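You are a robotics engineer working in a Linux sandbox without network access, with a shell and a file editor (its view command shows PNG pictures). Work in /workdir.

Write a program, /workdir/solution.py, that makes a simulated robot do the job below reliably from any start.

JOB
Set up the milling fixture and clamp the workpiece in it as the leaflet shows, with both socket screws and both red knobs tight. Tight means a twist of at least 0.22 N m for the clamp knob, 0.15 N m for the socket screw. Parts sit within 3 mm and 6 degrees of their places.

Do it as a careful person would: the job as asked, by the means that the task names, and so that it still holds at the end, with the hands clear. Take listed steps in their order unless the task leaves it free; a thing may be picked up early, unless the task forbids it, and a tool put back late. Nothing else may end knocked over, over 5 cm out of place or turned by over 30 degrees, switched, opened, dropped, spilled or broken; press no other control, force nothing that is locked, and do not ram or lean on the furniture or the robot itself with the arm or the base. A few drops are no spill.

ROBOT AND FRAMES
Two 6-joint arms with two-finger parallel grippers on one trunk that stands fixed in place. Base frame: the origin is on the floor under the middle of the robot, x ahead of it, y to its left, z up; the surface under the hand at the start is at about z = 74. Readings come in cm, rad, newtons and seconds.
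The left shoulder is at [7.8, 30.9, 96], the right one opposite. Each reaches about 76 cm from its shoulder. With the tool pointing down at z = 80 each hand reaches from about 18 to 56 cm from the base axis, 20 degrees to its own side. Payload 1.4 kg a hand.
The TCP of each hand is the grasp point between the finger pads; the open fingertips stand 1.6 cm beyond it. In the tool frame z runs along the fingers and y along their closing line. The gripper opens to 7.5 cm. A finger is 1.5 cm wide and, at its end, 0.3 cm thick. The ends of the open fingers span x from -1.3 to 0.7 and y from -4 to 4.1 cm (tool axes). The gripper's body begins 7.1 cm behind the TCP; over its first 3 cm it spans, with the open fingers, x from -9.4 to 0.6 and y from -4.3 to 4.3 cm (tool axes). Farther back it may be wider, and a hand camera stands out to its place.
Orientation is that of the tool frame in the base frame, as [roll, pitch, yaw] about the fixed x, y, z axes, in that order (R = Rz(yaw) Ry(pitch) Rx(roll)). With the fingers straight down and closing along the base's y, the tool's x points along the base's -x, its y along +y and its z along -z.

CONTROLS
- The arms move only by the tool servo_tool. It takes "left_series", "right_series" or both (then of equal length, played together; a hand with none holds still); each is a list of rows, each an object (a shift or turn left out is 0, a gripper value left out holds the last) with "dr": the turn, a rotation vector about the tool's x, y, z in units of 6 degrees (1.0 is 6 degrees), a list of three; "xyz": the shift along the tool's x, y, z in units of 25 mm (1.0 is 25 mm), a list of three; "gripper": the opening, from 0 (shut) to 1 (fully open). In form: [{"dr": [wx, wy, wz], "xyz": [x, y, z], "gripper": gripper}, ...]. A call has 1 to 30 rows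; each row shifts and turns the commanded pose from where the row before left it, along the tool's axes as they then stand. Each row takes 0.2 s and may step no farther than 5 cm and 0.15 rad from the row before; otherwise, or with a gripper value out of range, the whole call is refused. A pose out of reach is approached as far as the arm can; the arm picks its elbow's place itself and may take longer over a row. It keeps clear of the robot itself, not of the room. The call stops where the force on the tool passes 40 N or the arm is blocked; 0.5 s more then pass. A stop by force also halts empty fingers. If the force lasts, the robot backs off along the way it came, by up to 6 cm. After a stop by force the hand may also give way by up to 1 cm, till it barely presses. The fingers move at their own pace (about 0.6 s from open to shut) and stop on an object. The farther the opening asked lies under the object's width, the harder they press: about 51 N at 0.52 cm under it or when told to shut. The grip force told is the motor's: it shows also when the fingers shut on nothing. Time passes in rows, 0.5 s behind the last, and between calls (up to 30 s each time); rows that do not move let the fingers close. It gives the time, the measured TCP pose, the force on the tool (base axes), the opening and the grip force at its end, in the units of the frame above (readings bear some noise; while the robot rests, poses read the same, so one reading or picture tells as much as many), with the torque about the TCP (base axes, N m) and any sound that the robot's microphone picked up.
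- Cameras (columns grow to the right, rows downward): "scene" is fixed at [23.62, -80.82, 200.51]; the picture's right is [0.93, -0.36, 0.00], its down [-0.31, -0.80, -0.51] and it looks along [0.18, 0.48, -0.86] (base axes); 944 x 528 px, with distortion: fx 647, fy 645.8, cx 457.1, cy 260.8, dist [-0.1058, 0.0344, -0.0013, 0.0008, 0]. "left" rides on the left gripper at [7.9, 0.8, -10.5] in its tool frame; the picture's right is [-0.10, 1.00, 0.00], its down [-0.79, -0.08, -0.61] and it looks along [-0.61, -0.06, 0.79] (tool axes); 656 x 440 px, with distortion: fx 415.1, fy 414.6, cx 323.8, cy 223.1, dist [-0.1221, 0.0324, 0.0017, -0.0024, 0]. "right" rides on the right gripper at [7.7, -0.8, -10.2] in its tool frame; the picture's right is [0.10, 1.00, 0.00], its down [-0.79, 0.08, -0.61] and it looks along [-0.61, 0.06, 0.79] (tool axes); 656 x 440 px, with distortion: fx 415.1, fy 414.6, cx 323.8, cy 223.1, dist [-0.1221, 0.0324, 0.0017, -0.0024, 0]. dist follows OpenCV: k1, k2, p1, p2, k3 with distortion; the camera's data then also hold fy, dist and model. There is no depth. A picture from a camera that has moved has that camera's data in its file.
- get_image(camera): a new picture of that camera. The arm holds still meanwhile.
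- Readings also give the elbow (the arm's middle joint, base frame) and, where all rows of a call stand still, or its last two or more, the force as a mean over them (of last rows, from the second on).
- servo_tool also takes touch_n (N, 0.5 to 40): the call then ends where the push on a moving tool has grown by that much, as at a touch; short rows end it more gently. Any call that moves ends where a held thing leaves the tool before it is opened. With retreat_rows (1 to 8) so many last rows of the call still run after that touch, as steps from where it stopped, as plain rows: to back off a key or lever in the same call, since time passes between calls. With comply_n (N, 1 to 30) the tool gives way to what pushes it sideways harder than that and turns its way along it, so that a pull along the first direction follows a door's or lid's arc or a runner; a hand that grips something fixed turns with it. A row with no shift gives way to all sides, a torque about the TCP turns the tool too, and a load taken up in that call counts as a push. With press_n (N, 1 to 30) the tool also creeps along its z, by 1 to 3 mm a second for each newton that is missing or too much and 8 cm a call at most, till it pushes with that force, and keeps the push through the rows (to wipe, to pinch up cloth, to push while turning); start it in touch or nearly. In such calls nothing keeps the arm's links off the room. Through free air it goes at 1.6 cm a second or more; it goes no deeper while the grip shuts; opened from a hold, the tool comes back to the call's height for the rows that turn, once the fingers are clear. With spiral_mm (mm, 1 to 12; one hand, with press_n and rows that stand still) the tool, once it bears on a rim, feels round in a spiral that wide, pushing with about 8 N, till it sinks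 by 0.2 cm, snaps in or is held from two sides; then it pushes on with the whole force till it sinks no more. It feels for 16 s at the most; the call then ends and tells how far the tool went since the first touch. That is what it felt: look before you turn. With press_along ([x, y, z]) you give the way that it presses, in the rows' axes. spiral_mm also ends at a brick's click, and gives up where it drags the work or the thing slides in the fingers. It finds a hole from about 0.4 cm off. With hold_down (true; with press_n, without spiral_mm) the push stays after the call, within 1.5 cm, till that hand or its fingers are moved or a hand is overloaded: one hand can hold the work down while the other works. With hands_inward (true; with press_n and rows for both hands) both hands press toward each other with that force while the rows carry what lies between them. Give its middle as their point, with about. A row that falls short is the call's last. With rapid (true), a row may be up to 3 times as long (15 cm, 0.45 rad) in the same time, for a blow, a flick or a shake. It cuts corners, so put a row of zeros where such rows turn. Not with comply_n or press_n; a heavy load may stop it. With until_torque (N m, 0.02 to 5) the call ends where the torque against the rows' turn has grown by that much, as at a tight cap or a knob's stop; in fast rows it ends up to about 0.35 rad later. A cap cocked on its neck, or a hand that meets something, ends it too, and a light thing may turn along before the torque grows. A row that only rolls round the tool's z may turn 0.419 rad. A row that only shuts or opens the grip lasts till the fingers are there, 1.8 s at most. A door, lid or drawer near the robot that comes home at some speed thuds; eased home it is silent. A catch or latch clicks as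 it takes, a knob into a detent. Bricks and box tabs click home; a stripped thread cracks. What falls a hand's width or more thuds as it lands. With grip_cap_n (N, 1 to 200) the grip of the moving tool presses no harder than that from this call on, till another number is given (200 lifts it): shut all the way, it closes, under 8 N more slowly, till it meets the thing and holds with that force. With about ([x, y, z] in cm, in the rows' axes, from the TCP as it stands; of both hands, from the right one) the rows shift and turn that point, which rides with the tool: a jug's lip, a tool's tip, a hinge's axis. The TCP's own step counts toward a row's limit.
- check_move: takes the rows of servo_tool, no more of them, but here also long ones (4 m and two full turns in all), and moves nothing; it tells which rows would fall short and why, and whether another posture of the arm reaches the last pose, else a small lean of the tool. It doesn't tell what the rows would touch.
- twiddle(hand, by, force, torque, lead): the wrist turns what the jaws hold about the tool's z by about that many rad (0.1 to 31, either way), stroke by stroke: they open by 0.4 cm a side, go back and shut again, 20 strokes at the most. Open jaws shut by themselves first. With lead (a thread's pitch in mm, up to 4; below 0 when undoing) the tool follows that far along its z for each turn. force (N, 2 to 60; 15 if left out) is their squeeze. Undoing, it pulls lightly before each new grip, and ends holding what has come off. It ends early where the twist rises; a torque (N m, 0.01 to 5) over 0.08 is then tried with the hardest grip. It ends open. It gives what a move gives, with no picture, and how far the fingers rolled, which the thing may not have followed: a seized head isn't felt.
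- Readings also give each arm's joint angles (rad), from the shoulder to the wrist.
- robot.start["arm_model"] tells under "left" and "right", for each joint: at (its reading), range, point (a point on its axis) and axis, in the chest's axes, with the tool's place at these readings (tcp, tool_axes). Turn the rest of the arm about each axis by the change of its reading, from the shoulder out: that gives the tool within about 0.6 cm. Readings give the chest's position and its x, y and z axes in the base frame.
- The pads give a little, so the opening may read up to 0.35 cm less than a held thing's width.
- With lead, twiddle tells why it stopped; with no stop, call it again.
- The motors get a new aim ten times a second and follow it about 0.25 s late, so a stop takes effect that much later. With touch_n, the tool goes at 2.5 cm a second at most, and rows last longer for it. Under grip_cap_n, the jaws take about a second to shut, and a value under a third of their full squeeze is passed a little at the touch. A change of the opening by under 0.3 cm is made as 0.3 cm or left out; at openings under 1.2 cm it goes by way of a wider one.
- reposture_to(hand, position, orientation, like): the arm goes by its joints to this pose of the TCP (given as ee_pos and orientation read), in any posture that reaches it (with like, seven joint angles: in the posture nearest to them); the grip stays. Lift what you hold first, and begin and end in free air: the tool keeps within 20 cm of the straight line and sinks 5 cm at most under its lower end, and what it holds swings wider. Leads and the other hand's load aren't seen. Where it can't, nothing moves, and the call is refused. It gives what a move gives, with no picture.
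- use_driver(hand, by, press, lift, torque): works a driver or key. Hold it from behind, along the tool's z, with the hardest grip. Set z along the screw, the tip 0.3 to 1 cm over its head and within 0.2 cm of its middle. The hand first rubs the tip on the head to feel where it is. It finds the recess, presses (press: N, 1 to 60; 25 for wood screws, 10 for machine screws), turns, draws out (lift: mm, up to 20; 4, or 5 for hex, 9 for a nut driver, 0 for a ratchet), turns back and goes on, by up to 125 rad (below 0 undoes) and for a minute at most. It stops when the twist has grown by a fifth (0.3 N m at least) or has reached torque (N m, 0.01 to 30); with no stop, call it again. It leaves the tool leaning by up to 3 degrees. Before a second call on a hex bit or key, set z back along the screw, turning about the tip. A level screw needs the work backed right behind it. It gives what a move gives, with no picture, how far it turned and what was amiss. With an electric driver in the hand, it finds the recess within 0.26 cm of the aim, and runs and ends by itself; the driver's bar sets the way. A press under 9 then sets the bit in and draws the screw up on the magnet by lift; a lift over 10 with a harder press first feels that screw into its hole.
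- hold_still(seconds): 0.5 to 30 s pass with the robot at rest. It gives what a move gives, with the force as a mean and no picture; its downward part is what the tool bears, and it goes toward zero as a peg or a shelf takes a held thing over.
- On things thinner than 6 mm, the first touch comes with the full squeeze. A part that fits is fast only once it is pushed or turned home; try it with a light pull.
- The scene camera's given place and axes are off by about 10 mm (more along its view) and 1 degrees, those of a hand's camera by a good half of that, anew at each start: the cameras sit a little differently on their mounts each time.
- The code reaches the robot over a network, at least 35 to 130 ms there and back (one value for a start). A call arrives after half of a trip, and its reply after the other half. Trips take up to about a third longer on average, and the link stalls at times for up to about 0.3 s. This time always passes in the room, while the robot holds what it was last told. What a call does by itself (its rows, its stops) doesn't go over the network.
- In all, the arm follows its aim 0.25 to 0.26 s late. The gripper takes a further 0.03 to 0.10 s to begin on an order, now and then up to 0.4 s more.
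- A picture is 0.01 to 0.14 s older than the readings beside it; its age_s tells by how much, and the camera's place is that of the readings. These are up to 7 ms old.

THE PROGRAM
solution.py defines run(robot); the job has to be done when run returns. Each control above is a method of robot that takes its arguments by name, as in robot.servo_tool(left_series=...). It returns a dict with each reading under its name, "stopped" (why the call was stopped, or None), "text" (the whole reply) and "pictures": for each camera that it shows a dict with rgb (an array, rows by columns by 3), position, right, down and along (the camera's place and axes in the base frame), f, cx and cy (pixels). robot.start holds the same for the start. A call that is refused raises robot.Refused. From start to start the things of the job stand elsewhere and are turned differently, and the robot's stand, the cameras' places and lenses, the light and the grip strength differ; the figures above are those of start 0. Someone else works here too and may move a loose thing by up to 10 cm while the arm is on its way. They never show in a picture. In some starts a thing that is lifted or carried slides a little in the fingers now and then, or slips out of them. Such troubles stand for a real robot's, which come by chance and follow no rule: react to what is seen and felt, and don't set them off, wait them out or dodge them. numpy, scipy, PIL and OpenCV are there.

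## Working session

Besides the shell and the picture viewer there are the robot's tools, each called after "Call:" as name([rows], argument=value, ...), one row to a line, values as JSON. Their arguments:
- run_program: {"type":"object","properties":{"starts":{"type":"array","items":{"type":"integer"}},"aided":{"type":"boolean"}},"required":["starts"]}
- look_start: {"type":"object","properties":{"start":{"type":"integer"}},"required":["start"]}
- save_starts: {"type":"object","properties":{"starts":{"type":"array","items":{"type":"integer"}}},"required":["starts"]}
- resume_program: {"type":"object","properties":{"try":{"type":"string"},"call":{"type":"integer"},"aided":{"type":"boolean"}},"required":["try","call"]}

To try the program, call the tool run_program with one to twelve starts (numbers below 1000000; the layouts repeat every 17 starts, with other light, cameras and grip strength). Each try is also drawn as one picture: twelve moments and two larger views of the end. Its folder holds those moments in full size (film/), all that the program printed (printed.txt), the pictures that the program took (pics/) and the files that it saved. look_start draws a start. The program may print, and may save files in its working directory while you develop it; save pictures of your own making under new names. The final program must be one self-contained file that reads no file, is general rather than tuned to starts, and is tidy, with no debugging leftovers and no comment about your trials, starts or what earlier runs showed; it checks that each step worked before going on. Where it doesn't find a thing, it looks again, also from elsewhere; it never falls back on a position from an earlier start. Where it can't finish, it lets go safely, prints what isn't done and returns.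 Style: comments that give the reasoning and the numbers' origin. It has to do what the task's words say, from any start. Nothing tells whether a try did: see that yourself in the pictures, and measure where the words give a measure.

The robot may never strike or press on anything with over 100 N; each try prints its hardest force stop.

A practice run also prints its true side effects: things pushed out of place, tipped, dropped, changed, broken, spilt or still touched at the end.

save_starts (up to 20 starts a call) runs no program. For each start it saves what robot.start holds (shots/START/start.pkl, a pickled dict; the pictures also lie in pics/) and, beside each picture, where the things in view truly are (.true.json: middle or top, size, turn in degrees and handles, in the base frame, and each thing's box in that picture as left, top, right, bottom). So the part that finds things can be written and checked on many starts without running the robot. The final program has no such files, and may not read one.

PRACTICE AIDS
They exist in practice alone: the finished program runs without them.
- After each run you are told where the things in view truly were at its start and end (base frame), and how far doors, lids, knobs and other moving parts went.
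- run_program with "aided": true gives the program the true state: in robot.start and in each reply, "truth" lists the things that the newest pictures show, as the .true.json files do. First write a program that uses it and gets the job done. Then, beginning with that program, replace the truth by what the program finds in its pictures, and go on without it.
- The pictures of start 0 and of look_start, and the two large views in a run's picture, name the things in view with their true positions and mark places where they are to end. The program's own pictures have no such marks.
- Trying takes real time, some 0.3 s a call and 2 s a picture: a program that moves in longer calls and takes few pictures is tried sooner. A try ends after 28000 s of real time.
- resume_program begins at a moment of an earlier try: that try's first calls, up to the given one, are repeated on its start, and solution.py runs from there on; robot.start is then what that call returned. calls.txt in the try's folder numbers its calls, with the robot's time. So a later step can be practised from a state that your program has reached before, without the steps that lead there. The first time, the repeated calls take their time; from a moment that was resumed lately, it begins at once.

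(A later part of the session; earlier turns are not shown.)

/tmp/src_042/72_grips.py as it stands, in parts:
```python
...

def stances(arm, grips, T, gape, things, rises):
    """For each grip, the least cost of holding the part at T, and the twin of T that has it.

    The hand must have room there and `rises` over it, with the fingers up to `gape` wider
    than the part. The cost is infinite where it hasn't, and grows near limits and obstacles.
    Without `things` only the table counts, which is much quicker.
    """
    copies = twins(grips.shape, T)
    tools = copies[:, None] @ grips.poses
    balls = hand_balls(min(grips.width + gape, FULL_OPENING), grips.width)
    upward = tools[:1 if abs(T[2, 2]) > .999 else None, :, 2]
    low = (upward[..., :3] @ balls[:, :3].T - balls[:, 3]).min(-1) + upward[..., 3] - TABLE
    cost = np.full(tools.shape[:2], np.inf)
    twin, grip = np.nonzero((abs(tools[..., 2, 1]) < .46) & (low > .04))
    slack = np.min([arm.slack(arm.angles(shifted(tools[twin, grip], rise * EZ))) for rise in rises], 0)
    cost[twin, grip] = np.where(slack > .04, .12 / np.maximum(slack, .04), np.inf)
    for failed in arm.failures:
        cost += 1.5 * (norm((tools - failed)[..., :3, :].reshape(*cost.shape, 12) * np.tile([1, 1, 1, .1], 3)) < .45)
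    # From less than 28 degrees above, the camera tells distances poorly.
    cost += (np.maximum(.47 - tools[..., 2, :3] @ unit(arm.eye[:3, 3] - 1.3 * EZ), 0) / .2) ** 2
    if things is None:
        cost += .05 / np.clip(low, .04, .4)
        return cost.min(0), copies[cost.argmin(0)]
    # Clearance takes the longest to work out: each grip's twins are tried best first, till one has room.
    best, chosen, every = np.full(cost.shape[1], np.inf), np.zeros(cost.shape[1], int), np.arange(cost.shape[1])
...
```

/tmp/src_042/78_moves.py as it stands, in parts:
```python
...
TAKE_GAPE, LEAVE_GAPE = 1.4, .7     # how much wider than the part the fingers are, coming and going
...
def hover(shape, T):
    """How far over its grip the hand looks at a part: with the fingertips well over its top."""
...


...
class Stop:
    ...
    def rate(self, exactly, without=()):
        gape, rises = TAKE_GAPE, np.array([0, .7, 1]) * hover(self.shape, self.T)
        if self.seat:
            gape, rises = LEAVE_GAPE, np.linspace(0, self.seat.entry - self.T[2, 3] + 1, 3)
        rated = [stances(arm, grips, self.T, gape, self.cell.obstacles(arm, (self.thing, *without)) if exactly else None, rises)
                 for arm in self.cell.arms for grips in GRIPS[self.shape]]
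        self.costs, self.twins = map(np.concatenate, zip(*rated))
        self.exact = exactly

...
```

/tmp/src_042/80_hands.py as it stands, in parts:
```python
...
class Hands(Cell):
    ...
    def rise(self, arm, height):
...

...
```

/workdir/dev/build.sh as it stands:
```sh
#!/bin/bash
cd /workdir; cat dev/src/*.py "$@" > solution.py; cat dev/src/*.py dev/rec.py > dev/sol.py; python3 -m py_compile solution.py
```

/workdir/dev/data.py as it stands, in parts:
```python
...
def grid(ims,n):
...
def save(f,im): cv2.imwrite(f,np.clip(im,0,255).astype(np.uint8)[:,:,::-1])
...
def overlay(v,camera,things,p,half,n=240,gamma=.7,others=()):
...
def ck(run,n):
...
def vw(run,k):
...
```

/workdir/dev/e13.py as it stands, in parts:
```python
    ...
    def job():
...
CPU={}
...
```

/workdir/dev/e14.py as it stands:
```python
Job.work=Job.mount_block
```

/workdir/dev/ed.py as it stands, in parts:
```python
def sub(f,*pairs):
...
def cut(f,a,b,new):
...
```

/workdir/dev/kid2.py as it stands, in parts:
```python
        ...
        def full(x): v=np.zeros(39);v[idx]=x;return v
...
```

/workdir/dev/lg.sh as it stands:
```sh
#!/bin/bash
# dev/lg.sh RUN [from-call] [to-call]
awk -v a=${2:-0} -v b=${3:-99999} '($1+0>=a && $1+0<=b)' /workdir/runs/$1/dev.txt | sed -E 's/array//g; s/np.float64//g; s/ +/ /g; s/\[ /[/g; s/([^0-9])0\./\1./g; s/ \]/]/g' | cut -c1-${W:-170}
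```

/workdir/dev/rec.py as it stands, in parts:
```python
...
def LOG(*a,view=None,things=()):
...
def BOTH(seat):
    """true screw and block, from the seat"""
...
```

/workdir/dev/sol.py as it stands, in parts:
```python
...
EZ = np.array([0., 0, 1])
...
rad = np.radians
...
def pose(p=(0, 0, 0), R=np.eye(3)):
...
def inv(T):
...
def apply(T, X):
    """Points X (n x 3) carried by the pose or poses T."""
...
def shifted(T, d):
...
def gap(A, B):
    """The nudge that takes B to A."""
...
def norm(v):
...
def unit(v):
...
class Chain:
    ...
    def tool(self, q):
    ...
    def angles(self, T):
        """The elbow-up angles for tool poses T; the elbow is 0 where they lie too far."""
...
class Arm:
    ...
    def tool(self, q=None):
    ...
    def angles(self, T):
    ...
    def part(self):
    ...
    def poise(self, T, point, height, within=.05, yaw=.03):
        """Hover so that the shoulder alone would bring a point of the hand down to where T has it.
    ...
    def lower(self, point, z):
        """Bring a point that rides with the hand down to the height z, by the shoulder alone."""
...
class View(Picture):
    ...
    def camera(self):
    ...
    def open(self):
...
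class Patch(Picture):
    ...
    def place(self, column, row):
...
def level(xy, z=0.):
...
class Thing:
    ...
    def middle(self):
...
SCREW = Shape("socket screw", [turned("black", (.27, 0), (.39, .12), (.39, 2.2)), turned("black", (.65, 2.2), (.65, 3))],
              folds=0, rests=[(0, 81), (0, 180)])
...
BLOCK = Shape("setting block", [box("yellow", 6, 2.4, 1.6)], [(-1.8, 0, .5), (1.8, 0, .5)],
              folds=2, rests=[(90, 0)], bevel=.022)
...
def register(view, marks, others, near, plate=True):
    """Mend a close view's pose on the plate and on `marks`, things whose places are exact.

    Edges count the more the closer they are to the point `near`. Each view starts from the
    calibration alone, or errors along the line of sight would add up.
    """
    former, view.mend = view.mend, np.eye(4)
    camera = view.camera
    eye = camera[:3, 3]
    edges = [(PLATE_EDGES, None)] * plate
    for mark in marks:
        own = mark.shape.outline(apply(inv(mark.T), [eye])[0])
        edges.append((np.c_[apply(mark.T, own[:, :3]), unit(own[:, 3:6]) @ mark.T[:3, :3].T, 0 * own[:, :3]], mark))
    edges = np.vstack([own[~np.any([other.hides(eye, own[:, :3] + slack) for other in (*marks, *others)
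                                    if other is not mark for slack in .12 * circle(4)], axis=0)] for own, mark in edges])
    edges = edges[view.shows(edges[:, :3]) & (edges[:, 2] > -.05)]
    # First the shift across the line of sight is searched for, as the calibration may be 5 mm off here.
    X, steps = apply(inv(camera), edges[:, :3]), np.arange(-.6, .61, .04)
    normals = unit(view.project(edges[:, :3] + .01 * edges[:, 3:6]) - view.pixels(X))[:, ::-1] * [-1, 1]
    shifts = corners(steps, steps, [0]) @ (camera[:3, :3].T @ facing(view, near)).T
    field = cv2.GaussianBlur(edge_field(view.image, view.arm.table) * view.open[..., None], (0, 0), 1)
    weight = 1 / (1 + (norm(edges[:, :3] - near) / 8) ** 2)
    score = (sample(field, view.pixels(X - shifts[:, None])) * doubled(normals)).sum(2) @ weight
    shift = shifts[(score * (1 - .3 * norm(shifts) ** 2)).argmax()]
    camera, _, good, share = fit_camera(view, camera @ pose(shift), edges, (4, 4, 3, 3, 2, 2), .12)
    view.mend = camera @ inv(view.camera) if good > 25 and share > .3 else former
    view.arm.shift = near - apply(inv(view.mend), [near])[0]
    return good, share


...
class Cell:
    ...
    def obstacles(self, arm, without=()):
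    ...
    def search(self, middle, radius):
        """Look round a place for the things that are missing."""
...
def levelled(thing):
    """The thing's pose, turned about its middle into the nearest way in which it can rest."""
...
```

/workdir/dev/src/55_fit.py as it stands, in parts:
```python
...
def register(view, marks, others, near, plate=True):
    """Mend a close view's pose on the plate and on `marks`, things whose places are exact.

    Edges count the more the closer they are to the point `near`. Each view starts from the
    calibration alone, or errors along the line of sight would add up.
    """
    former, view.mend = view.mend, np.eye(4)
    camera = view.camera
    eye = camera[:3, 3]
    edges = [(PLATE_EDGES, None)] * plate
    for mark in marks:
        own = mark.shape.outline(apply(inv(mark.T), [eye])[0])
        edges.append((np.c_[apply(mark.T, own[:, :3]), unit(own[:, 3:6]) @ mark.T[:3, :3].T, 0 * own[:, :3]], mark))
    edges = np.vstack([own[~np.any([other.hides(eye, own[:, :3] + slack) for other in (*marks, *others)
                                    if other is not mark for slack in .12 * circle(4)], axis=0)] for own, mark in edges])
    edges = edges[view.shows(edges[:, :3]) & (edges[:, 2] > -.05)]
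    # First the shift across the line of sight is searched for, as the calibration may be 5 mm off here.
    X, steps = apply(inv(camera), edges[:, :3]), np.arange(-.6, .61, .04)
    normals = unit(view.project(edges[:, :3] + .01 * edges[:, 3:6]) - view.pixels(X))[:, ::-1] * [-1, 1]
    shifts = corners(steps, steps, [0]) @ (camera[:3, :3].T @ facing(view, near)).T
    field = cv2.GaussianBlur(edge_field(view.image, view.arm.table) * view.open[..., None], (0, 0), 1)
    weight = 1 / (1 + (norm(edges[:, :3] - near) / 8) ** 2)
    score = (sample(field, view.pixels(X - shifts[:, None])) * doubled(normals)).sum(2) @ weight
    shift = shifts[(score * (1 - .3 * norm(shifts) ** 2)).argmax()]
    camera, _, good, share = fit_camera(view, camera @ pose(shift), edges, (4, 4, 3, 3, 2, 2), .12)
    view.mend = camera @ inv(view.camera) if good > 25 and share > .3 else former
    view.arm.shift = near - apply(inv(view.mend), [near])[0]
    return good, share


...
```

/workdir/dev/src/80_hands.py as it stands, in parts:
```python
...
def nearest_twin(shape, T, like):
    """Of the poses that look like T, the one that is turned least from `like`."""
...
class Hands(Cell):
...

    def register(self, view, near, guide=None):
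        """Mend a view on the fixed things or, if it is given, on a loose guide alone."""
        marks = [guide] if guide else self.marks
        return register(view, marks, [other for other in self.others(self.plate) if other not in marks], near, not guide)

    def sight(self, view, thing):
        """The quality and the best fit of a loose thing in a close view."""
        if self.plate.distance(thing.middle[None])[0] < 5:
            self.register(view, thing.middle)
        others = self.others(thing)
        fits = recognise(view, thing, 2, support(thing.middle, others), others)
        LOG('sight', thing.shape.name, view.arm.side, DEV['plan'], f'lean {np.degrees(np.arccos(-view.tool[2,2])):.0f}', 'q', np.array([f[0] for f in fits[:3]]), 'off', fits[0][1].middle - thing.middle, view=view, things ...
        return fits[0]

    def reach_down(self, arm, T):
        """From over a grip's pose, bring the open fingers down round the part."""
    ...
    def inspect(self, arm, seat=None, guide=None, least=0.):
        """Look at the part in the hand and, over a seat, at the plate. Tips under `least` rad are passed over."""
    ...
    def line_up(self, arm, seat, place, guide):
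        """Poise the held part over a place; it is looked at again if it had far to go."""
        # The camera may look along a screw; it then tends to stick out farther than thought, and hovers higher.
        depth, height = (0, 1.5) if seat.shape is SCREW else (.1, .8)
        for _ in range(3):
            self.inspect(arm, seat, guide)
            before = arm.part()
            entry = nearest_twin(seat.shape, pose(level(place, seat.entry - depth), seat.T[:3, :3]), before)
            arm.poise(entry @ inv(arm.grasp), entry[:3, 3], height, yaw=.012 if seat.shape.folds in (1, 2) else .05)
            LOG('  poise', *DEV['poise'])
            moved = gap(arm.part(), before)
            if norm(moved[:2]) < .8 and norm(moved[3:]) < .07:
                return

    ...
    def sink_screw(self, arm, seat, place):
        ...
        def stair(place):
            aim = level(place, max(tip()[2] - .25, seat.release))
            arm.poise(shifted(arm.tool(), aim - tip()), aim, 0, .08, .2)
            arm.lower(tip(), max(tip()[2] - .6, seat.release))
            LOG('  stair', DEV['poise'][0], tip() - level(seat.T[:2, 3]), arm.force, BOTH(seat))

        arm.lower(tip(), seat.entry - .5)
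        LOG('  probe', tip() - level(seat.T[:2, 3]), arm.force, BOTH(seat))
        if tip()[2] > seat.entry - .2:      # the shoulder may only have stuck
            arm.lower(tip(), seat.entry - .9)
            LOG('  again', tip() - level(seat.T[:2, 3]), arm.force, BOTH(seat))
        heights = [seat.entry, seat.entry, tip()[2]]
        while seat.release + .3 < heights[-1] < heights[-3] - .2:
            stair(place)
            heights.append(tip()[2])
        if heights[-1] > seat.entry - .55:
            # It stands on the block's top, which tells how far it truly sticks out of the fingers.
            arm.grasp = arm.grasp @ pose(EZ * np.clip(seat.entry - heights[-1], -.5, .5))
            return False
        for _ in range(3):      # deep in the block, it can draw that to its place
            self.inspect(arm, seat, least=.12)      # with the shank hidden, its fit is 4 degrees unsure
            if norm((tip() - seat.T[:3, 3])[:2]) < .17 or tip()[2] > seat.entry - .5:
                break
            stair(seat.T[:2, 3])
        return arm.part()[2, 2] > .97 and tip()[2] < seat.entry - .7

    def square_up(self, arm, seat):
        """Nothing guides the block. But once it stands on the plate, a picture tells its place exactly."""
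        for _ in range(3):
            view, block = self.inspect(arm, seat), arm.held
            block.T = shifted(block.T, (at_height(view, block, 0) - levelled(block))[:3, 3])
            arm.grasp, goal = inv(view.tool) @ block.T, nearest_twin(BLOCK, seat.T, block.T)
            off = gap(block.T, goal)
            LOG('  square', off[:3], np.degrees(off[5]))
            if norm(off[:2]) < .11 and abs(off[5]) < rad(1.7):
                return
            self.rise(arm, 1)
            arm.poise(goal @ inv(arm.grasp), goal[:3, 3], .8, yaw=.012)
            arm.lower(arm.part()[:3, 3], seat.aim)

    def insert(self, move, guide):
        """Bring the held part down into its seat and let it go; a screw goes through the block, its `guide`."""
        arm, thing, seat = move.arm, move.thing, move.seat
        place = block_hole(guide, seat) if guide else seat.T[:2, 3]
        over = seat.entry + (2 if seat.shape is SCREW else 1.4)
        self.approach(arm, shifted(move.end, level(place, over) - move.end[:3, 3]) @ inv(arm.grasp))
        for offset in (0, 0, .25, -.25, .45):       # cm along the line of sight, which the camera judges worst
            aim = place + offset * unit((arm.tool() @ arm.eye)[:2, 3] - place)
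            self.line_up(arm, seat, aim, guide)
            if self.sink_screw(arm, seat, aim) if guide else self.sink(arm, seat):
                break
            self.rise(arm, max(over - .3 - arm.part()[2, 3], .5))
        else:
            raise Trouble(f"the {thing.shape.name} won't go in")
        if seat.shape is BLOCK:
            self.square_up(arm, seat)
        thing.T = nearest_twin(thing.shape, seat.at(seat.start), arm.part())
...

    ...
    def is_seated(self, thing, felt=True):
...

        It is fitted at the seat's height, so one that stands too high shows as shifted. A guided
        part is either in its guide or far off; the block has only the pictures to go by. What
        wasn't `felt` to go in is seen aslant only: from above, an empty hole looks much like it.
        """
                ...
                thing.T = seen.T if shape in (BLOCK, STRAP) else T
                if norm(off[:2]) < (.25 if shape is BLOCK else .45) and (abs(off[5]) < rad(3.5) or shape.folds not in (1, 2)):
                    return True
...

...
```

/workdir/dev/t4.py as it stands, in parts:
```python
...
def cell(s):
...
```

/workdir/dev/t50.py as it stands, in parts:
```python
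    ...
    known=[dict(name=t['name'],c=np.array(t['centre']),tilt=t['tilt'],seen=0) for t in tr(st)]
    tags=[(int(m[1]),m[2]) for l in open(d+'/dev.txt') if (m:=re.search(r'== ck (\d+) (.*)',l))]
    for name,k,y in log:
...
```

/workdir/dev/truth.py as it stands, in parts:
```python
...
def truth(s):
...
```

```bash
cd /workdir && cat > dev/t56.py <<'E'
from data import *
import glob,re
ims=[]
for d in sorted(glob.glob('runs/04[2-4]_*')):
    run=d[5:]; L=open(d+'/dev.txt').read().split('\n')
    for i,l in enumerate(L):
        m=re.search(r'sight socket screw (left|right).* lean (\d+).*#(\d+)$',l)
        if not m: continue
        v,th=vw(run,int(m.group(3))); t=th[0]; tr=getattr(v,'truth',None)
        s=unit(t.middle-v.camera[:3,3])
        if tr is None or abs(t.T[2,2])>.5 or -s@t.T[:3,2]<.7: continue
        e=t.middle-tr[0]
        if norm(e)>2: continue
        ax=unit(level(t.T[:2,2]))
        print(run,m.group(3),'elev %.0f'%np.degrees(np.arcsin(-s[2])),'err along %.2f z %.2f'%(e@ax,e[2]),'at true z %.2f'%((e-s*e[2]/s[2])@ax),'dist to plate %.0f'%norm(t.middle[:2]),'shift',v.arm.shift)
        if len(ims)<12: ims.append(overlay(v,v.camera,[t],t.middle,2,300,.5))
save('v/a.png',grid(ims,4))
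E
python3 dev/t56.py | cut -c1-170
```

```text
042_start64 9 elev 29 err along 0.25 z 0.21 at true z -0.13 dist to plate 20 shift [0. 0. 0.]
042_start64 40 elev 31 err along -0.04 z 0.28 at true z -0.51 dist to plate 30 shift [-0.  0. -0.]
042_start64 51 elev 31 err along 0.15 z 0.36 at true z -0.44 dist to plate 47 shift [-0.01 -0.   -0.01]
042_start66 8 elev 32 err along 0.27 z 0.27 at true z -0.16 dist to plate 18 shift [0. 0. 0.]
042_start66 13 elev 31 err along 0.37 z 0.12 at true z 0.16 dist to plate 18 shift [ 0. -0. -0.]
042_start67 7 elev 27 err along 0.29 z 0.23 at true z -0.16 dist to plate 7 shift [ 0.06  0.08 -0.02]
042_start68 6 elev 25 err along 0.16 z 0.26 at true z -0.39 dist to plate 26 shift [-0.   -0.01 -0.03]
042_start70 17 elev 30 err along 0.16 z 0.24 at true z -0.26 dist to plate 16 shift [-0.  0. -0.]
042_start74 45 elev 30 err along 0.36 z 0.28 at true z -0.13 dist to plate 32 shift [0. 0. 0.]
042_start76 9 elev 27 err along 0.20 z 0.22 at true z -0.22 dist to plate 19 shift [-0.  0. -0.]
043_start72 7 elev 29 err along 0.30 z 0.35 at true z -0.35 dist to plate 44 shift [-0.   -0.03 -0.02]
043_start73 8 elev 29 err along 0.21 z 0.19 at true z -0.14 dist to plate 14 shift [0. 0. 0.]
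043_start77 19 elev 37 err along 0.21 z 0.27 at true z -0.14 dist to plate 54 shift [-0.  0. -0.]
043_start77 21 elev 36 err along 0.11 z 0.18 at true z -0.15 dist to plate 10 shift [-0.  0.  0.]
043_start78 13 elev 32 err along 0.11 z 0.17 at true z -0.16 dist to plate 18 shift [-0.    0.01 -0.  ]
043_start78 24 elev 22 err along -0.04 z 0.33 at true z -0.85 dist to plate 35 shift [ 0.01 -0.03 -0.  ]
043_start79 6 elev 28 err along -0.15 z 0.35 at true z -0.80 dist to plate 26 shift [0. 0. 0.]
043_start79 8 elev 31 err along 0.25 z 0.20 at true z -0.08 dist to plate 16 shift [-0.01  0.07 -0.09]
043_start80 14 elev 39 err along 0.07 z 0.15 at true z -0.11 dist to plate 19 shift [-0.14 -0.04  0.01]
043_start80 23 elev 32 err along -0.19 z 0.03 at true z -0.23 dist to plate 44 shift [-0.03 -0.02 -0.  ]
043_start80 25 elev 33 err along -0.11 z 0.03 at true z -0.15 dist to plate 46 shift [-0. -0. -0.]
043_start80 27 elev 42 err along -0.14 z 0.06 at true z -0.21 dist to plate 47 shift [-0. -0. -0.]
043_start80 28 elev 34 err along -0.16 z 0.01 at true z -0.18 dist to plate 47 shift [-0. -0. -0.]
043_start80 30 elev 28 err along -0.00 z 0.04 at true z -0.07 dist to plate 46 shift [-0. -0. -0.]
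043_start82 9 elev 32 err along 0.24 z 0.17 at true z -0.02 dist to plate 27 shift [-0.   -0.    0.01]
043_start82 30 elev 26 err along 0.28 z 0.17 at true z -0.08 dist to plate 12 shift [-0.  0.  0.]
043_start82 38 elev 33 err along 0.18 z 0.18 at true z -0.10 dist to plate 49 shift [0.02 0.02 0.01]
044_start77 28 elev 33 err along 0.59 z 0.11 at true z 0.42 dist to plate 46 shift [-0.    0.01  0.  ]
044_start77 63 elev 33 err along 0.51 z 0.11 at true z 0.35 dist to plate 46 shift [-0.04  0.02  0.01]
```

View /workdir/v/a.png

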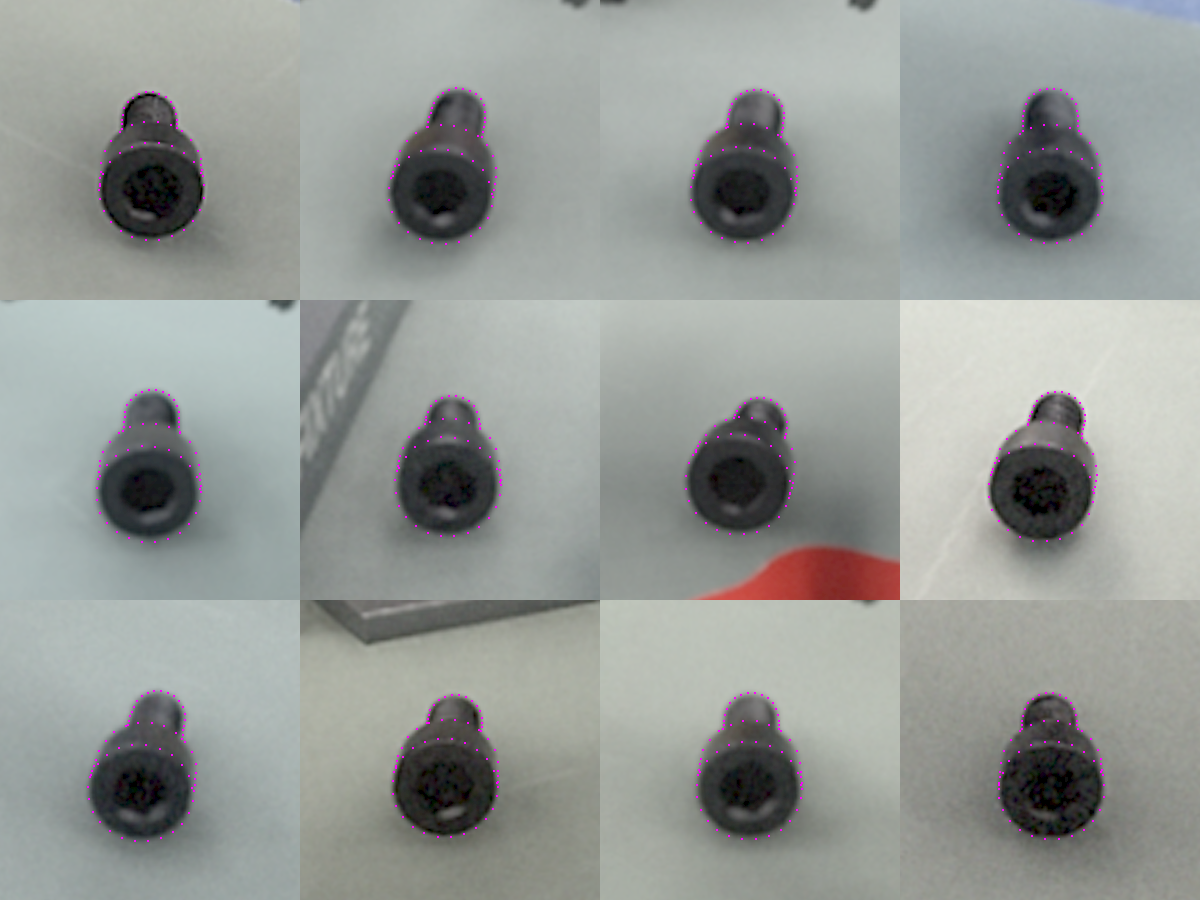

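```bash
cd /workdir && cat > dev/t57.py <<'E'
from data import *
import glob,re,collections
S=collections.defaultdict(list)
for d in sorted(glob.glob('runs/04[2-4]_*')):
    run=d[5:]; L=open(d+'/dev.txt').read().split('\n')
    for i,l in enumerate(L):
        m=re.search(r' sight (.*) (left|right).* lean (\d+).*#(\d+)$',l)
        if not m: continue
        v,th=vw(run,int(m.group(4))); t=th[0]
        s=unit(t.middle-v.camera[:3,3]); z=apply(levelled(t),t.shape.points)[:,2].min()
        if z>-1: continue
        S[t.shape.name,'up' if abs(t.T[2,2])>.9 else 'lying','flat' if -s[2]<.7 else 'steep'].append(z+2)
for k in sorted(S): print(k,len(S[k]),'rise mean %.2f sd %.2f'%(np.mean(S[k]),np.std(S[k])))
E
python3 dev/t57.py | cut -c1-170; sed -n 185,245p dev/src/40_shapes.py
```

```text
('clamp knob', 'up', 'flat') 27 rise mean 0.14 sd 0.16
('clamp knob', 'up', 'steep') 8 rise mean 0.18 sd 0.08
('heel post', 'lying', 'flat') 7 rise mean -0.00 sd 0.10
('heel post', 'up', 'flat') 20 rise mean -0.04 sd 0.10
('heel post', 'up', 'steep') 17 rise mean -0.08 sd 0.09
('rest button', 'lying', 'flat') 7 rise mean 0.10 sd 0.06
('rest button', 'lying', 'steep') 7 rise mean -0.03 sd 0.07
('rest button', 'up', 'flat') 28 rise mean -0.06 sd 0.12
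('rest button', 'up', 'steep') 7 rise mean -0.03 sd 0.11
('setting block', 'up', 'flat') 37 rise mean 0.03 sd 0.09
('setting block', 'up', 'steep') 18 rise mean -0.17 sd 0.12
('shoulder pin', 'up', 'flat') 18 rise mean -0.01 sd 0.08
('shoulder pin', 'up', 'steep') 15 rise mean 0.06 sd 0.08
('socket screw', 'lying', 'flat') 82 rise mean 0.06 sd 0.10
('socket screw', 'lying', 'steep') 32 rise mean 0.04 sd 0.04
('socket screw', 'up', 'flat') 2 rise mean 0.12 sd 0.03
('socket screw', 'up', 'steep') 1 rise mean 0.01 sd 0.00
('strap clamp', 'up', 'flat') 14 rise mean 0.03 sd 0.11
('strap clamp', 'up', 'steep') 30 rise mean 0.15 sd 0.09
('tooling ball', 'up', 'flat') 15 rise mean -0.02 sd 0.08
('tooling ball', 'up', 'steep') 2 rise mean -0.08 sd 0.02
('washer', 'up', 'flat') 31 rise mean 0.01 sd 0.09
('washer', 'up', 'steep') 5 rise mean -0.02 sd 0.03
('workpiece', 'up', 'flat') 25 rise mean -0.08 sd 0.11
('workpiece', 'up', 'steep') 4 rise mean -0.11 sd 0.15
        return apply(self.T, [self.shape.middle])[0]

    def distance(self, X):
        X = apply(inv(self.T), X)
        return np.min([piece.distance(X) for piece in self.shape.pieces], axis=0)

    def hides(self, eye, X):
        eye, X = apply(inv(self.T), [eye])[0], apply(inv(self.T), X)
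        return np.any([piece.hides(eye, X) for piece in self.shape.pieces], axis=0)


def peg(name, colour, top, *more):
    """The pins, buttons, posts and the ball all have the same shank and the same collar."""
    return Shape(name, [turned("steel", (.42, 0), (.5, .08), (.5, 1.2)), turned(colour, (.8, 1.2), (.8, top)), *more],
                 folds=0, rests=[(0, 90)] + [(0, 180)] * (not more), colour=colour)


BUTTON = peg("rest button", "black", 2.4)
POST = peg("heel post", "blue", 4.2)
PIN = peg("shoulder pin", "yellow", 2.4, turned("yellow", (.49, 2.4), (.49, 3.3), (.42, 3.6), (.27, 3.9)))
BALL = peg("tooling ball", "steel", 2.4, turned("steel", (.3, 2.4), (.3, 3.1)),
           turned("steel", *[(.6 * np.sin(a), 3.6 - .6 * np.cos(a)) for a in np.linspace(.4, 2.95, 7)]))
SCREW = Shape("socket screw", [turned("black", (.27, 0), (.39, .12), (.39, 2.2)), turned("black", (.65, 2.2), (.65, 3))],
              folds=0, rests=[(0, 81), (0, 180)])
WASHER = Shape("washer", [turned("yellow", (1.1, 0), (1.1, .8))], [(0, 0, .47)], folds=0)
LOBES = circle(48) * (1.65 + .15 * np.cos(np.arange(48) * np.pi / 4))[:, None]
KNOB = Shape("clamp knob", [turned("steel", (.9, 0), (.9, 1.1)),
                            Piece("red", np.vstack([size * LOBES + z * EZ for size, z in
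                                                    ((.92, 1.1), (1, 1.23), (1, 2.2), (.9, 2.4))]), True)],
             folds=6, rests=[(0, 180), (90, 0)])
# A convex piece spans the hollows between the lobes; no edge is to be seen there.
KNOB.edges = KNOB.edges[(np.cos(6 * np.arctan2(*KNOB.edges[:, 1::-1].T)) > -.1) | (norm(KNOB.edges[:, :2]) < 1)]
BLOCK = Shape("setting block", [box("yellow", 6, 2.4, 1.6)], [(-1.8, 0, .5), (1.8, 0, .5)],
              folds=2, rests=[(90, 0)], bevel=.022)
WORKPIECE = Shape("workpiece", [box("steel", 11.2, 5.6, 1.8)], [(0, 0, 1.5), (3.8, -1.5, .55), (-3.8, 1.5, .55)],
                  folds=2, bevel=.03, grams=280)        # the only part whose weight matters
STRAP = Shape("strap clamp", [Piece("black", np.vstack([corners((-4.1, 3.5), (-1.2, 1.2), (0, .6)),     # nose at +x
                                                        corners((-4.1, 2.3), (-1.2, 1.2), [1.2])]))],
              [(0, 0, .53)], bevel=.01)
FLAT = (WASHER, BLOCK, WORKPIECE, STRAP)
PEGS = (BUTTON, POST, PIN, BALL)
PARTS = (*FLAT, *PEGS, SCREW, KNOB)

# Things that are only in the way.
PLUG_BLOCK = Shape("plug block", [box("wood", 18, 8.8, 2)], folds=2)
KEY_BLOCK = Shape("key block", [box("wood", 17, 5, 3)], folds=2)
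KEY = Shape("hex key", [turned("steel", (.35, 0), (.35, 8.2)), block("yellow", (-3.6, 3.6), (-.9, .9), (8.2, 10))], folds=2)
LEAFLET = Shape("leaflet", [Piece("paper", np.vstack([corners((0, 20), (-21.5, 21.5), [0]),     # from its foot
                                                      corners((12, 14), (-21.5, 21.5), [27])]))])
PLATE = Shape("plate", [block("plate", PLATE_X, PLATE_Y, (TABLE, 0)),
                        block("plate", PLATE_X, (-15, 15), (TABLE, TABLE + .6))])
RING = Shape("ring", [turned("white", (RING_RADIUS, 0), (RING_RADIUS, RING_HEIGHT))])
STUD = Shape("stud", [turned("steel", (.39, 0), (.39, STUD_TOP - .18), (.29, STUD_TOP))])
TRUNK = Shape("trunk", [block("black", (-15, 18.5), (-44, 44), (0, 91)),    # in the base frame
                        block("black", (-15, 6), (-7, 7), (0, 170))])
HAND = Shape("hand", [block("black", (-9.4, 1), (-6, 6), (-21, 1.6)), block("black", (0, 10), (-2, 2), (-14, -10))])
# Until it has been looked at, all up to 14 cm over the table or over 62 cm ahead counts as taken.
UNSEEN = Shape("unseen", [block("black", (18, 120), (-120, 120), (0, 88)),
                          block("black", (62, 120), (-120, 120), (0, 170))])
```

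```bash
cd /workdir && cat > dev/t55.py <<'E'
from data import *
import glob,re
R=[]
for d in sorted(glob.glob('runs/04[1-4]_*')):
    run=d[5:]; L=open(d+'/dev.txt').read().split('\n'); cur=None; best=None
    for i,l in enumerate(L):
        m=re.search(r'sight (\w+ \w+|\w+) (left|right).* lean (\d+).*#(\d+)$',l)
        if m: cur=m.group(1); lean=m.group(3); ks=int(m.group(4)); best=None; done=False
        if cur!='socket screw' or done: continue
        if 'grip miss' in l: op=l.split()[-1]
        m=re.search(r'  hand ([\d.]+) .* reg (\d+).*#(\d+)$',l)
        if m and 'poise' in L[i+1]: best=(m.group(1),int(m.group(2)),int(m.group(3)))
        if ' probe' in l and best:
            done=True; v,th=vw(run,best[2]); tr=getattr(v,'truth',None)
            if tr is None or best[0]!='0.00': continue
            e=th[0].middle-tr[0]
            if norm(e)>2: continue
            v0,t0=vw(run,ks); t=t0[0]; s=unit(t.middle-v0.camera[:3,3]); rise=apply(levelled(t),t.shape.points)[:,2].min()+2
            e0=t.middle-v0.truth[0] if hasattr(v0,'truth') else np.full(3,np.nan)
            R.append((rise,rise/-s[2],e[2],float(op),e0@unit(level(t.T[:2,2])),e0[2],v.arm.shift[2]))
R=np.array(R); print(R[R[:,1].argsort()]); print(np.corrcoef(R[:,:4].T)); print(np.polyfit(R[:,1],R[:,2],1), (R[:,2]-R[:,1]).std(), R[:,2].std())
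E
python3 dev/t55.py | cut -c1-170
```

```text
[[  0.     0.01   0.3    1.05   0.59   0.11  -0.  ]
 [  0.     0.01   0.24   1.16   0.51   0.11  -0.03]
 [  0.02   0.04   0.4    1.02   0.37   0.12  -0.  ]
 [  0.06   0.12   0.31   1.04   0.24   0.17   0.  ]
 [  0.07   0.12   0.34   1.18   0.11   0.17   0.09]
 [  0.06   0.13   0.36   1.16  -7.98   0.16   0.15]
 [  0.08   0.14   0.36   1.16   0.11   0.18   0.09]
 [  0.08   0.15   0.27   1.06   0.18   0.18   0.14]
 [  0.07   0.16   0.56   1.15   0.28   0.17   0.19]
 [  0.09   0.17   0.23   1.15   0.14   0.19   0.03]
 [  0.09   0.18   0.45   1.15   0.19   0.19   0.22]
 [  0.1    0.19   0.47   1.04   0.25   0.2    0.09]
 [  0.09   0.19   0.67   1.04   0.21   0.19   0.2 ]
 [  0.12   0.22   0.54   1.02   0.22   0.22   0.07]
 [  0.11   0.23   0.59   1.03   0.25   0.21   0.07]
 [  0.13   0.23   0.23   1.16 -64.91   0.23   0.02]
 [  0.12   0.25   0.49   1.15   0.2    0.22   0.2 ]
 [  0.13   0.28   0.65   1.02   0.29   0.23   0.14]
 [  0.15   0.28   0.18   1.15   0.15   0.25   0.1 ]
 [  0.15   0.29   0.37   1.16   0.13   0.25   0.02]
 [  0.14   0.29   0.52   1.15   0.16   0.24   0.06]
 [  0.15   0.29   0.18   1.15   6.53  -2.65  -0.05]
 [  0.14   0.3    0.44   1.03   0.26   0.24   0.16]
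 [  0.17   0.32   0.65   1.02   0.27   0.27   0.09]
 [  0.14   0.33   0.35   1.17   0.27   0.24  -0.  ]
 [  0.18   0.35   0.23   1.17  -0.04   0.28  -0.04]
 [  0.16   0.37   0.35   1.04   0.16   0.26  -0.01]
 [  0.18   0.37   0.44   1.06   0.36   0.28   0.11]
 [  0.22   0.42   0.34   1.17   0.29   0.32   0.03]
 [  0.26   0.5    0.07   1.15   0.15   0.36   0.04]
 [  0.25   0.52   0.35   1.04   0.3    0.35  -0.  ]
 [  0.23   0.61   0.35   1.16  -0.04   0.33   0.1 ]]
[[ 1.    0.97 -0.13  0.1 ]
 [ 0.97  1.   -0.09  0.09]
 [-0.13 -0.09  1.   -0.5 ]
 [ 0.1   0.09 -0.5   1.  ]]
[-0.09  0.41] 0.20814053876360677 0.14530757508369127
```

```bash
cd /workdir && cp -r dev/src /tmp/src_044 && python3 - <<'E'
import sys; sys.path.insert(0,'dev')
from ed import *
sub('80_hands.py','''        return fits[0]

    def reach_down''','''        quality, seen = fits[0]
        if seen.shape is SCREW and seen.T[2, 2] < .5 and unit(view.camera[:3, 3] - seen.middle) @ seen.T[:3, 2] > .85:
            seen.T = seen.T @ pose(-.3 * EZ)        # seen head on and from so flat an angle, it looks that much too near
        return quality, seen

    def reach_down''')
sub('80_hands.py','''        if tip()[2] > seat.entry - .2:      # the shoulder may only have stuck
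            arm.lower(tip(), seat.entry - .9)
            LOG('  again', tip() - level(seat.T[:2, 3]), arm.force, BOTH(seat))
''','')
sub('80_hands.py','np.clip(seat.entry - heights[-1], -.5, .5)','np.clip(seat.entry - heights[-1], -.7, .5)')
sub('80_hands.py','''        # The camera may look along a screw; it then tends to stick out farther than thought, and hovers higher.
        depth, height = (0, 1.5) if seat.shape is SCREW else (.1, .8)''','''        # The camera may look along a screw; it then can't tell how far that sticks out, so the hand hovers higher.
        depth, height = (0, 1.3) if seat.shape is SCREW else (.1, .8)''')
cut('80_hands.py','    def square_up(','    def insert(','''    def square_up(self, arm, seat):
        """Nothing guides the block, so it is set down anew till a picture shows it in its place."""
        for _ in range(3):
            self.inspect(arm, seat)
            goal = nearest_twin(BLOCK, seat.T, arm.part())
            off = gap(arm.part(), goal)
            LOG('  square', off[:3], np.degrees(off[5]))
            if norm(off[:2]) < .15 and abs(off[5]) < rad(2):
                return
            self.rise(arm, 1)
            arm.poise(goal @ inv(arm.grasp), goal[:3, 3], .8, yaw=.012)
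            arm.lower(arm.part()[:3, 3], seat.aim)

''')
sub('80_hands.py','''if norm(off[:2]) < (.25 if shape is BLOCK else .45) and (abs(off[5]) < rad(3.5) or shape.folds not in (1, 2)):''',
 '''if norm(off[:2]) < (.35 if shape is BLOCK else .45) and (abs(off[5]) < rad(3.5) or shape.folds not in (1, 2)):''')
sub('80_hands.py','''part is either in its guide or far off; the block has only the pictures to go by. What
''','''part is either in its guide or far off; the block's screws will draw it the last bit. What
''')
sub('72_grips.py','def stances(arm, grips, T, gape, things, rises):','def stances(arm, grips, T, gape, things, rises, care=0.):')
sub('72_grips.py','''    Without `things` only the table counts, which is much quicker.
''','''    Without `things` only the table counts, which is much quicker. An elbow that is bent by
    less than 0.7 rad aims poorly, which counts by `care`.
''')
sub('72_grips.py','''    slack = np.min([arm.slack(arm.angles(shifted(tools[twin, grip], rise * EZ))) for rise in rises], 0)
    cost[twin, grip] = np.where(slack > .04, .12 / np.maximum(slack, .04), np.inf)
''','''    angles = np.array([arm.angles(shifted(tools[twin, grip], rise * EZ)) for rise in rises])
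    slack, stretch = arm.slack(angles).min(0), np.maximum(.7 - angles[0, :, 2], 0)
    cost[twin, grip] = np.where(slack > .04, .12 / np.maximum(slack, .04), np.inf) + care * (stretch / .2) ** 2
''')
sub('78_moves.py','''        gape, rises = TAKE_GAPE, np.array([0, .7, 1]) * hover(self.shape, self.T)
        if self.seat:
            gape, rises = LEAVE_GAPE, np.linspace(0, self.seat.entry - self.T[2, 3] + 1, 3)
        rated = [stances(arm, grips, self.T, gape, self.cell.obstacles(arm, (self.thing, *without)) if exactly else None, rises)
''','''        gape, rises, care = TAKE_GAPE, np.array([0, .7, 1]) * hover(self.shape, self.T), 0
        if self.seat:
            gape, rises = LEAVE_GAPE, np.linspace(0, self.seat.entry - self.T[2, 3] + 1, 3)
            care = 3 if self.shape is BLOCK else 1
        things = {arm: self.cell.obstacles(arm, (self.thing, *without)) if exactly else None for arm in self.cell.arms}
        rated = [stances(arm, grips, self.T, gape, things[arm], rises, care)
''')
E
dev/build.sh dev/rec.py dev/e13.py
cat > dev/t58.py <<'E'
from data import *
import glob,re,inspect
src=inspect.getsource(sol.register).replace('np.arange(-.6, .61, .04)','np.arange(-.92, .93, .04)').replace('def register','def register2')
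exec(src,sol.__dict__)
n=0;diff=0
for run in ('044_start77','043_start82','042_start74','041_start60'):
    d='runs/'+run; L=open(d+'/dev.txt').read().split('\n'); job=None
    for l in L:
        m=re.search(r'== ck (\d+)',l)
        if m: job=ck(run,int(m.group(1)))
        m=re.search(r'  hand .* reg (\d+) ([\d.]+) .* at \[.*#(\d+)$',l)
        if not m or job is None: continue
        v,th=vw(run,int(m.group(3)))
        if th[0].shape is SCREW or not hasattr(v,'truth'): continue
        others=[t for t in job.things if t is not job.plate and t not in job.marks and (t.shape is not th[0].shape or t.T[2,3]>-1.5)and norm(t.middle-th[0].middle)>1]+[th[0]]
        g=inv(v.tool)@th[0].T; res=[]
        for f in (sol.register,sol.register2):
            r=f(v,job.marks,others,th[0].T[:3,3]); res.append((r,apply(v.tool@g,[th[0].shape.middle])[0]-v.truth[0]))
        n+=1
        if norm(res[0][1]-res[1][1])>.08 or abs(res[0][0][0]-res[1][0][0])>15: diff+=1; print(run,m.group(3),*[f'{r[0]} {r[1]:.2f} {e}' for r,e in res])
print(n,diff)
E
time python3 dev/t58.py | cut -c1-170
```

```text
044_start77 6 67 0.31 [ 0.03 -0.3  -0.04] 141 0.66 [ 0.02 -0.1   0.03]
044_start77 8 31 0.15 [ 0.22 -0.43 -0.1 ] 52 0.26 [ 0.22 -0.43 -0.1 ]
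044_start77 14 6 0.07 [ 0.54 -0.27  0.09] 80 0.89 [ 0.01 -0.04  0.07]
044_start77 53 9 0.08 [ 0.3  -0.14  0.17] 82 0.81 [-0.   -0.06  0.15]
044_start77 54 9 0.08 [ 0.3  -0.12  0.19] 100 0.89 [0.04 0.01 0.13]
150 5
real	1m7.533s
user	1m16.060s
sys	0m2.143s
```

```bash
cd /workdir && python3 - <<'E'
import sys; sys.path.insert(0,'dev')
from ed import *
sub('55_fit.py','as the calibration may be 5 mm off here.','as the calibration may be 8 mm off here.')
sub('55_fit.py','X, steps = apply(inv(camera), edges[:, :3]), np.arange(-.6, .61, .04)','X, steps = apply(inv(camera), edges[:, :3]), np.arange(-.9, .91, .045)')
E
echo "('043_start80',293)" > dev/from.txt; ls runs/043_start80/ck_*; dev/build.sh dev/rec.py dev/e13.py dev/e14.py
```

```text
runs/043_start80/ck_140.pkl
runs/043_start80/ck_223.pkl
runs/043_start80/ck_293.pkl
runs/043_start80/ck_661.pkl
```

Call:
resume_program(try="043_start80", call=293, aided=true)

```text
start 80: the program ran to its end; ended at 1004 s after 254 calls; force stops 0; side effects: none; picture: runs/045_start80/film.png
truly, at the start (base frame, cm): rest button middle [37.7, 4.6, 75.2], turned 160.0 degrees; rest button middle [52.5, 7.6, 74.8], turned -33.0 degrees; shoulder pin middle [35.8, 8.0, 75.9], turned -180.0 degrees; shoulder pin middle [43.1, -10.4, 75.9], turned -14.0 degrees; heel post middle [52.9, 11.4, 76.1], turned 94.0 degrees; heel post middle [37.4, 24.8, 76.1], turned 36.0 degrees; tooling ball middle [62.9, 17.5, 76.1], turned -143.0 degrees; aluminum workpiece middle [78.4, 12.0, 74.9], turned 80.0 degrees; strap clamp middle [39.9, -42.3, 74.6], turned 20.0 degrees; thick washer middle [48.3, -53.7, 74.4], turned 51.0 degrees; strap clamp middle [55.3, -54.5, 74.6], turned 79.0 degrees; thick washer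 middle [37.3, -6.3, 74.4], turned -15.0 degrees; setting block middle [46.7, -31.7, 74.8], turned -35.0 degrees; clamp knob middle [48.0, -38.7, 75.2], turned 44.0 degrees; clamp knob middle [68.0, -23.5, 75.2], turned 145.0 degrees; socket screw middle [56.2, -28.6, 74.5], turned 83.0 degrees
truly, at the end (base frame, cm): rest button middle [37.7, 4.6, 75.2], turned 160.0 degrees; rest button middle [52.5, 7.6, 74.8], turned -33.0 degrees; shoulder pin middle [35.8, 8.0, 75.9], turned -180.0 degrees; shoulder pin middle [43.1, -10.4, 75.9], turned -14.0 degrees; heel post middle [52.9, 11.4, 76.1], turned 94.0 degrees; heel post middle [37.4, 24.8, 76.1], turned 36.0 degrees; tooling ball middle [62.9, 17.5, 76.1], turned -143.0 degrees; aluminum workpiece middle [78.4, 12.0, 74.9], turned 80.0 degrees; strap clamp middle [39.9, -42.3, 74.6], turned 20.0 degrees; thick washer middle [48.3, -53.7, 74.4], turned 51.0 degrees; strap clamp middle [55.3, -54.5, 74.6], turned 79.0 degrees; thick washer middle [37.3, -6.3, 74.4], turned -15.0 degrees; setting block middle [58.3, -5.3, 76.8], turned -91.0 degrees; clamp knob middle [48.0, -38.7, 75.2], turned 44.0 degrees; clamp knob middle [68.0, -23.5, 75.2], turned 145.0 degrees; socket screw middle [58.3, -3.6, 77.4], turned -176.0 degrees
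Not done: tighten the socket screw, tighten the socket screw, fit the shoulder pin, fit the shoulder pin, fit the rest button, fit the rest button, fit the tooling ball, fit the heel post, fit the heel post, fit the workpiece, fit the strap clamp, fit the strap clamp, fit the washer, fit the washer, fit the clamp knob, fit the clamp knob
```

```bash
cd /workdir; W=150 dev/lg.sh 045_start80 | head -80
```

```text
 293 494 == ck 293 socket screw
 298 519 sight socket screw right slide 27.6 lean 57 q [.75 .75 .18] off [.61 -.38 -.1] ERR[12.31 -46.71 -3.] y-117 t6 #1
 304 530 pressed [.02 -.01 .36] [.5 -.3 -.4]
 305 537 slid [-10.25 -10.25 .] [-9.91 -10.36 .65] [3.7 -1.6 -.3] want [10.05 -49.37] -.00
 309 541 sight socket screw right slide 27.6 lean 60 q [.04 .03 .02] off [4.08 2.85 .9] ERR[5.87 -53.37 -2.] y-117 t6 #2
 329 570 survey screw:.69[18.9 -40.6]
 335 600 sight socket screw right slide 29.1 lean 62 q [.8 .8 .19] off [.37 -.17 -.08] ERR[12.45 -47.39 -2.98] y-117 t6 #3
 340 620 sight socket screw right slide 29.2 lean 64 q [.79 .78 .29] off [-.26 -.03 .03] ERR[12.46 -47.28 -2.99] y-117 t6 #4
 344 629 pressed [-.02 .05 .27] [-.9 1.3 .9]
 346 636 slid [-12.56 -7.25 .] [-12.43 -7.14 -.03] [3. -.9 -1.3] want [8.7 -46.96] .00
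 350 641 sight socket screw right slide 29.2 lean 63 q [.08 .06 .05] off [-3.02 -.87 .12] ERR[-2.43 -55.12 -2.9] y-117 t6 #5
 366 666 survey screw:.64[18.3 -41.6]
 372 685 sight socket screw right slide 25.3 lean 58 q [.78 .78 .2] off [.77 -.09 -.05] ERR[12.27 -48.3 -2.95] y-117 t6 #6
 377 699 sight socket screw right slide 26.1 lean 63 q [.81 .81 .25] off [-.2 -.02 -.] ERR[12.07 -48.32 -2.95] y-117 t6 #7
 382 708 pressed [-.15 .15 -.17] [-4.9 1.5 2.8]
 384 715 slid [-12.56 -7.25 .] [-12.59 -7.33 -.12] [2.7 -1.6 -1.1] want [8.14 -47.83] .00
 388 719 sight socket screw right slide 26.1 lean 62 q [.08 .07 .05] off [-2.58 .18 .05] ERR[-2.43 -55.13 -2.9] y-117 t6 #8
 408 748 survey screw:.62[17.7 -42.7]
 414 769 sight socket screw right slide 24.3 lean 50 q [.79 .79 .29] off [.36 -.03 -.07] ERR[11.22 -49.37 -2.97] y-117 t6 #9
 422 784 sight socket screw right slide 23.3 lean 50 q [.8 .79 .3] off [.23 -.08 .05] ERR[11.45 -49.45 -2.92] y-117 t6 #10
 428 794 pressed [.03 .01 -.14] [-1.9 1.2 2.8]
 429 800 slid [-11.11 -2.98 .] [-11.37 -2.62 -.37] [1.7 -1.4 -1.4] want [8.41 -44.54] -.00
 433 804 sight socket screw right slide 23.3 lean 49 q [.22 .09 .07] off [2.26 -1.11 1.] ERR[2.86 -53.33 -1.97] y-117 t6 #11
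 451 831 survey screw:.62[12.4 -43.4]
 456 852 sight socket screw right cost 19.7 r1 lean 41 q [.71 .71 .22] off [.12 -.11 -.09] ERR[5.73 -50.12 -2.99] y-117 t6 #12
 461 861 grip miss [.36 .04 .18] opening 2.93
 467 873 hand .72 [-.14 .22 -23.3] reg 0 .00 [-. -. -.] at ERR[-12.74 -27.61 -1.68] y-117 t6 #13
 469 877 laid [-.24 -.01 -.13 -.02 .02 -.01]
 478 894 sight socket screw right cost 7.4 r0 lean 33 q [.74 .74 .45] off [-.15 -.09 -.13] ERR[-13.2 -27.7 -3.] y-117 t6 #14
 484 903 grip miss [.19 .09 -.14] opening 1.04
 491 918 hand .66 [. .04 1.29] reg 152 .90 [.04 .01 -.09] at [-.18 .25 1.7] ERR[-.34 -3.54 3.3] y-117 t6 #15
 498 926 poise 7 [.05 -.] [.7 .4 .2] 1.72
 499 929 probe [-.14 .31 1.39] [.1 -.1 1.3] S[.2 3.8 .]t6 B[.1 .3 -.]y-6t0
 501 932 stair 1 [-.3 .24 .78] [-.3 -.4 1.] S[-. 3.6 -.1]t0 B[-.2 .1 -.]y-7t0
 504 936 stair 2 [-.08 .27 .64] [-.7 . .1] S[-. 3.6 -.1]t0 B[-. .1 -.]y-3t0
 506 939 stair 1 [-.19 .35 .2] [-.9 -.1 .5] S[-. 3.6 -.1]t0 B[-.1 .1 -.]y-4t0
 508 941 hand .00 [. . .] reg 155 .74 [-.06 -.15 .04] at [-.34 .22 -1.25] ERR[-.32 -3.4 .45] y-176 t0 #16
 512 946 stair 3 [.12 -.11 .47] [.8 .5 -.6] S[-. 3.6 -.1]t0 B[-. .1 -.]y-1t0
 514 947 hand .00 [. . .] reg 152 .73 [-.12 -.07 .07] at [.04 -.02 -1.08] ERR[.04 -3.62 .62] y-176 t0 #17
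 519 954 let go S[-. 3.6 -.1]t0 B[-. .1 -.]y-1t0
 521 955 check .65 [.01 .04] .00 ERR[.01 -3.56 -.] y-176 t0 #18
 524 962 block .88 [-.04 .13] 1.00 ERR[-.05 .02 .13] y-91 t0 #19
 524 962 == ck 524 catch
 524 962 sweep socket screw right 78 lean 42
 539 988 pull -.01 -.15 [3.2 .1 -6.2] True
 541 991 stroke .1 o 1.16 [.01]
 545 996 == ck 545 end
99999 CPU 103 rss 352 LOG:2/47 checkpoint:0/3 sources:1/90 fetch:0/81 slide_plan:63/7 route:7/36 send:1/129 recognise:4/15 viewpoints:0/6 survey:9/4 p
```

```bash
cd /workdir && dev/build.sh dev/rec.py dev/e13.py && cp -r dev/src /tmp/src_046
```

```text
(no output)
```

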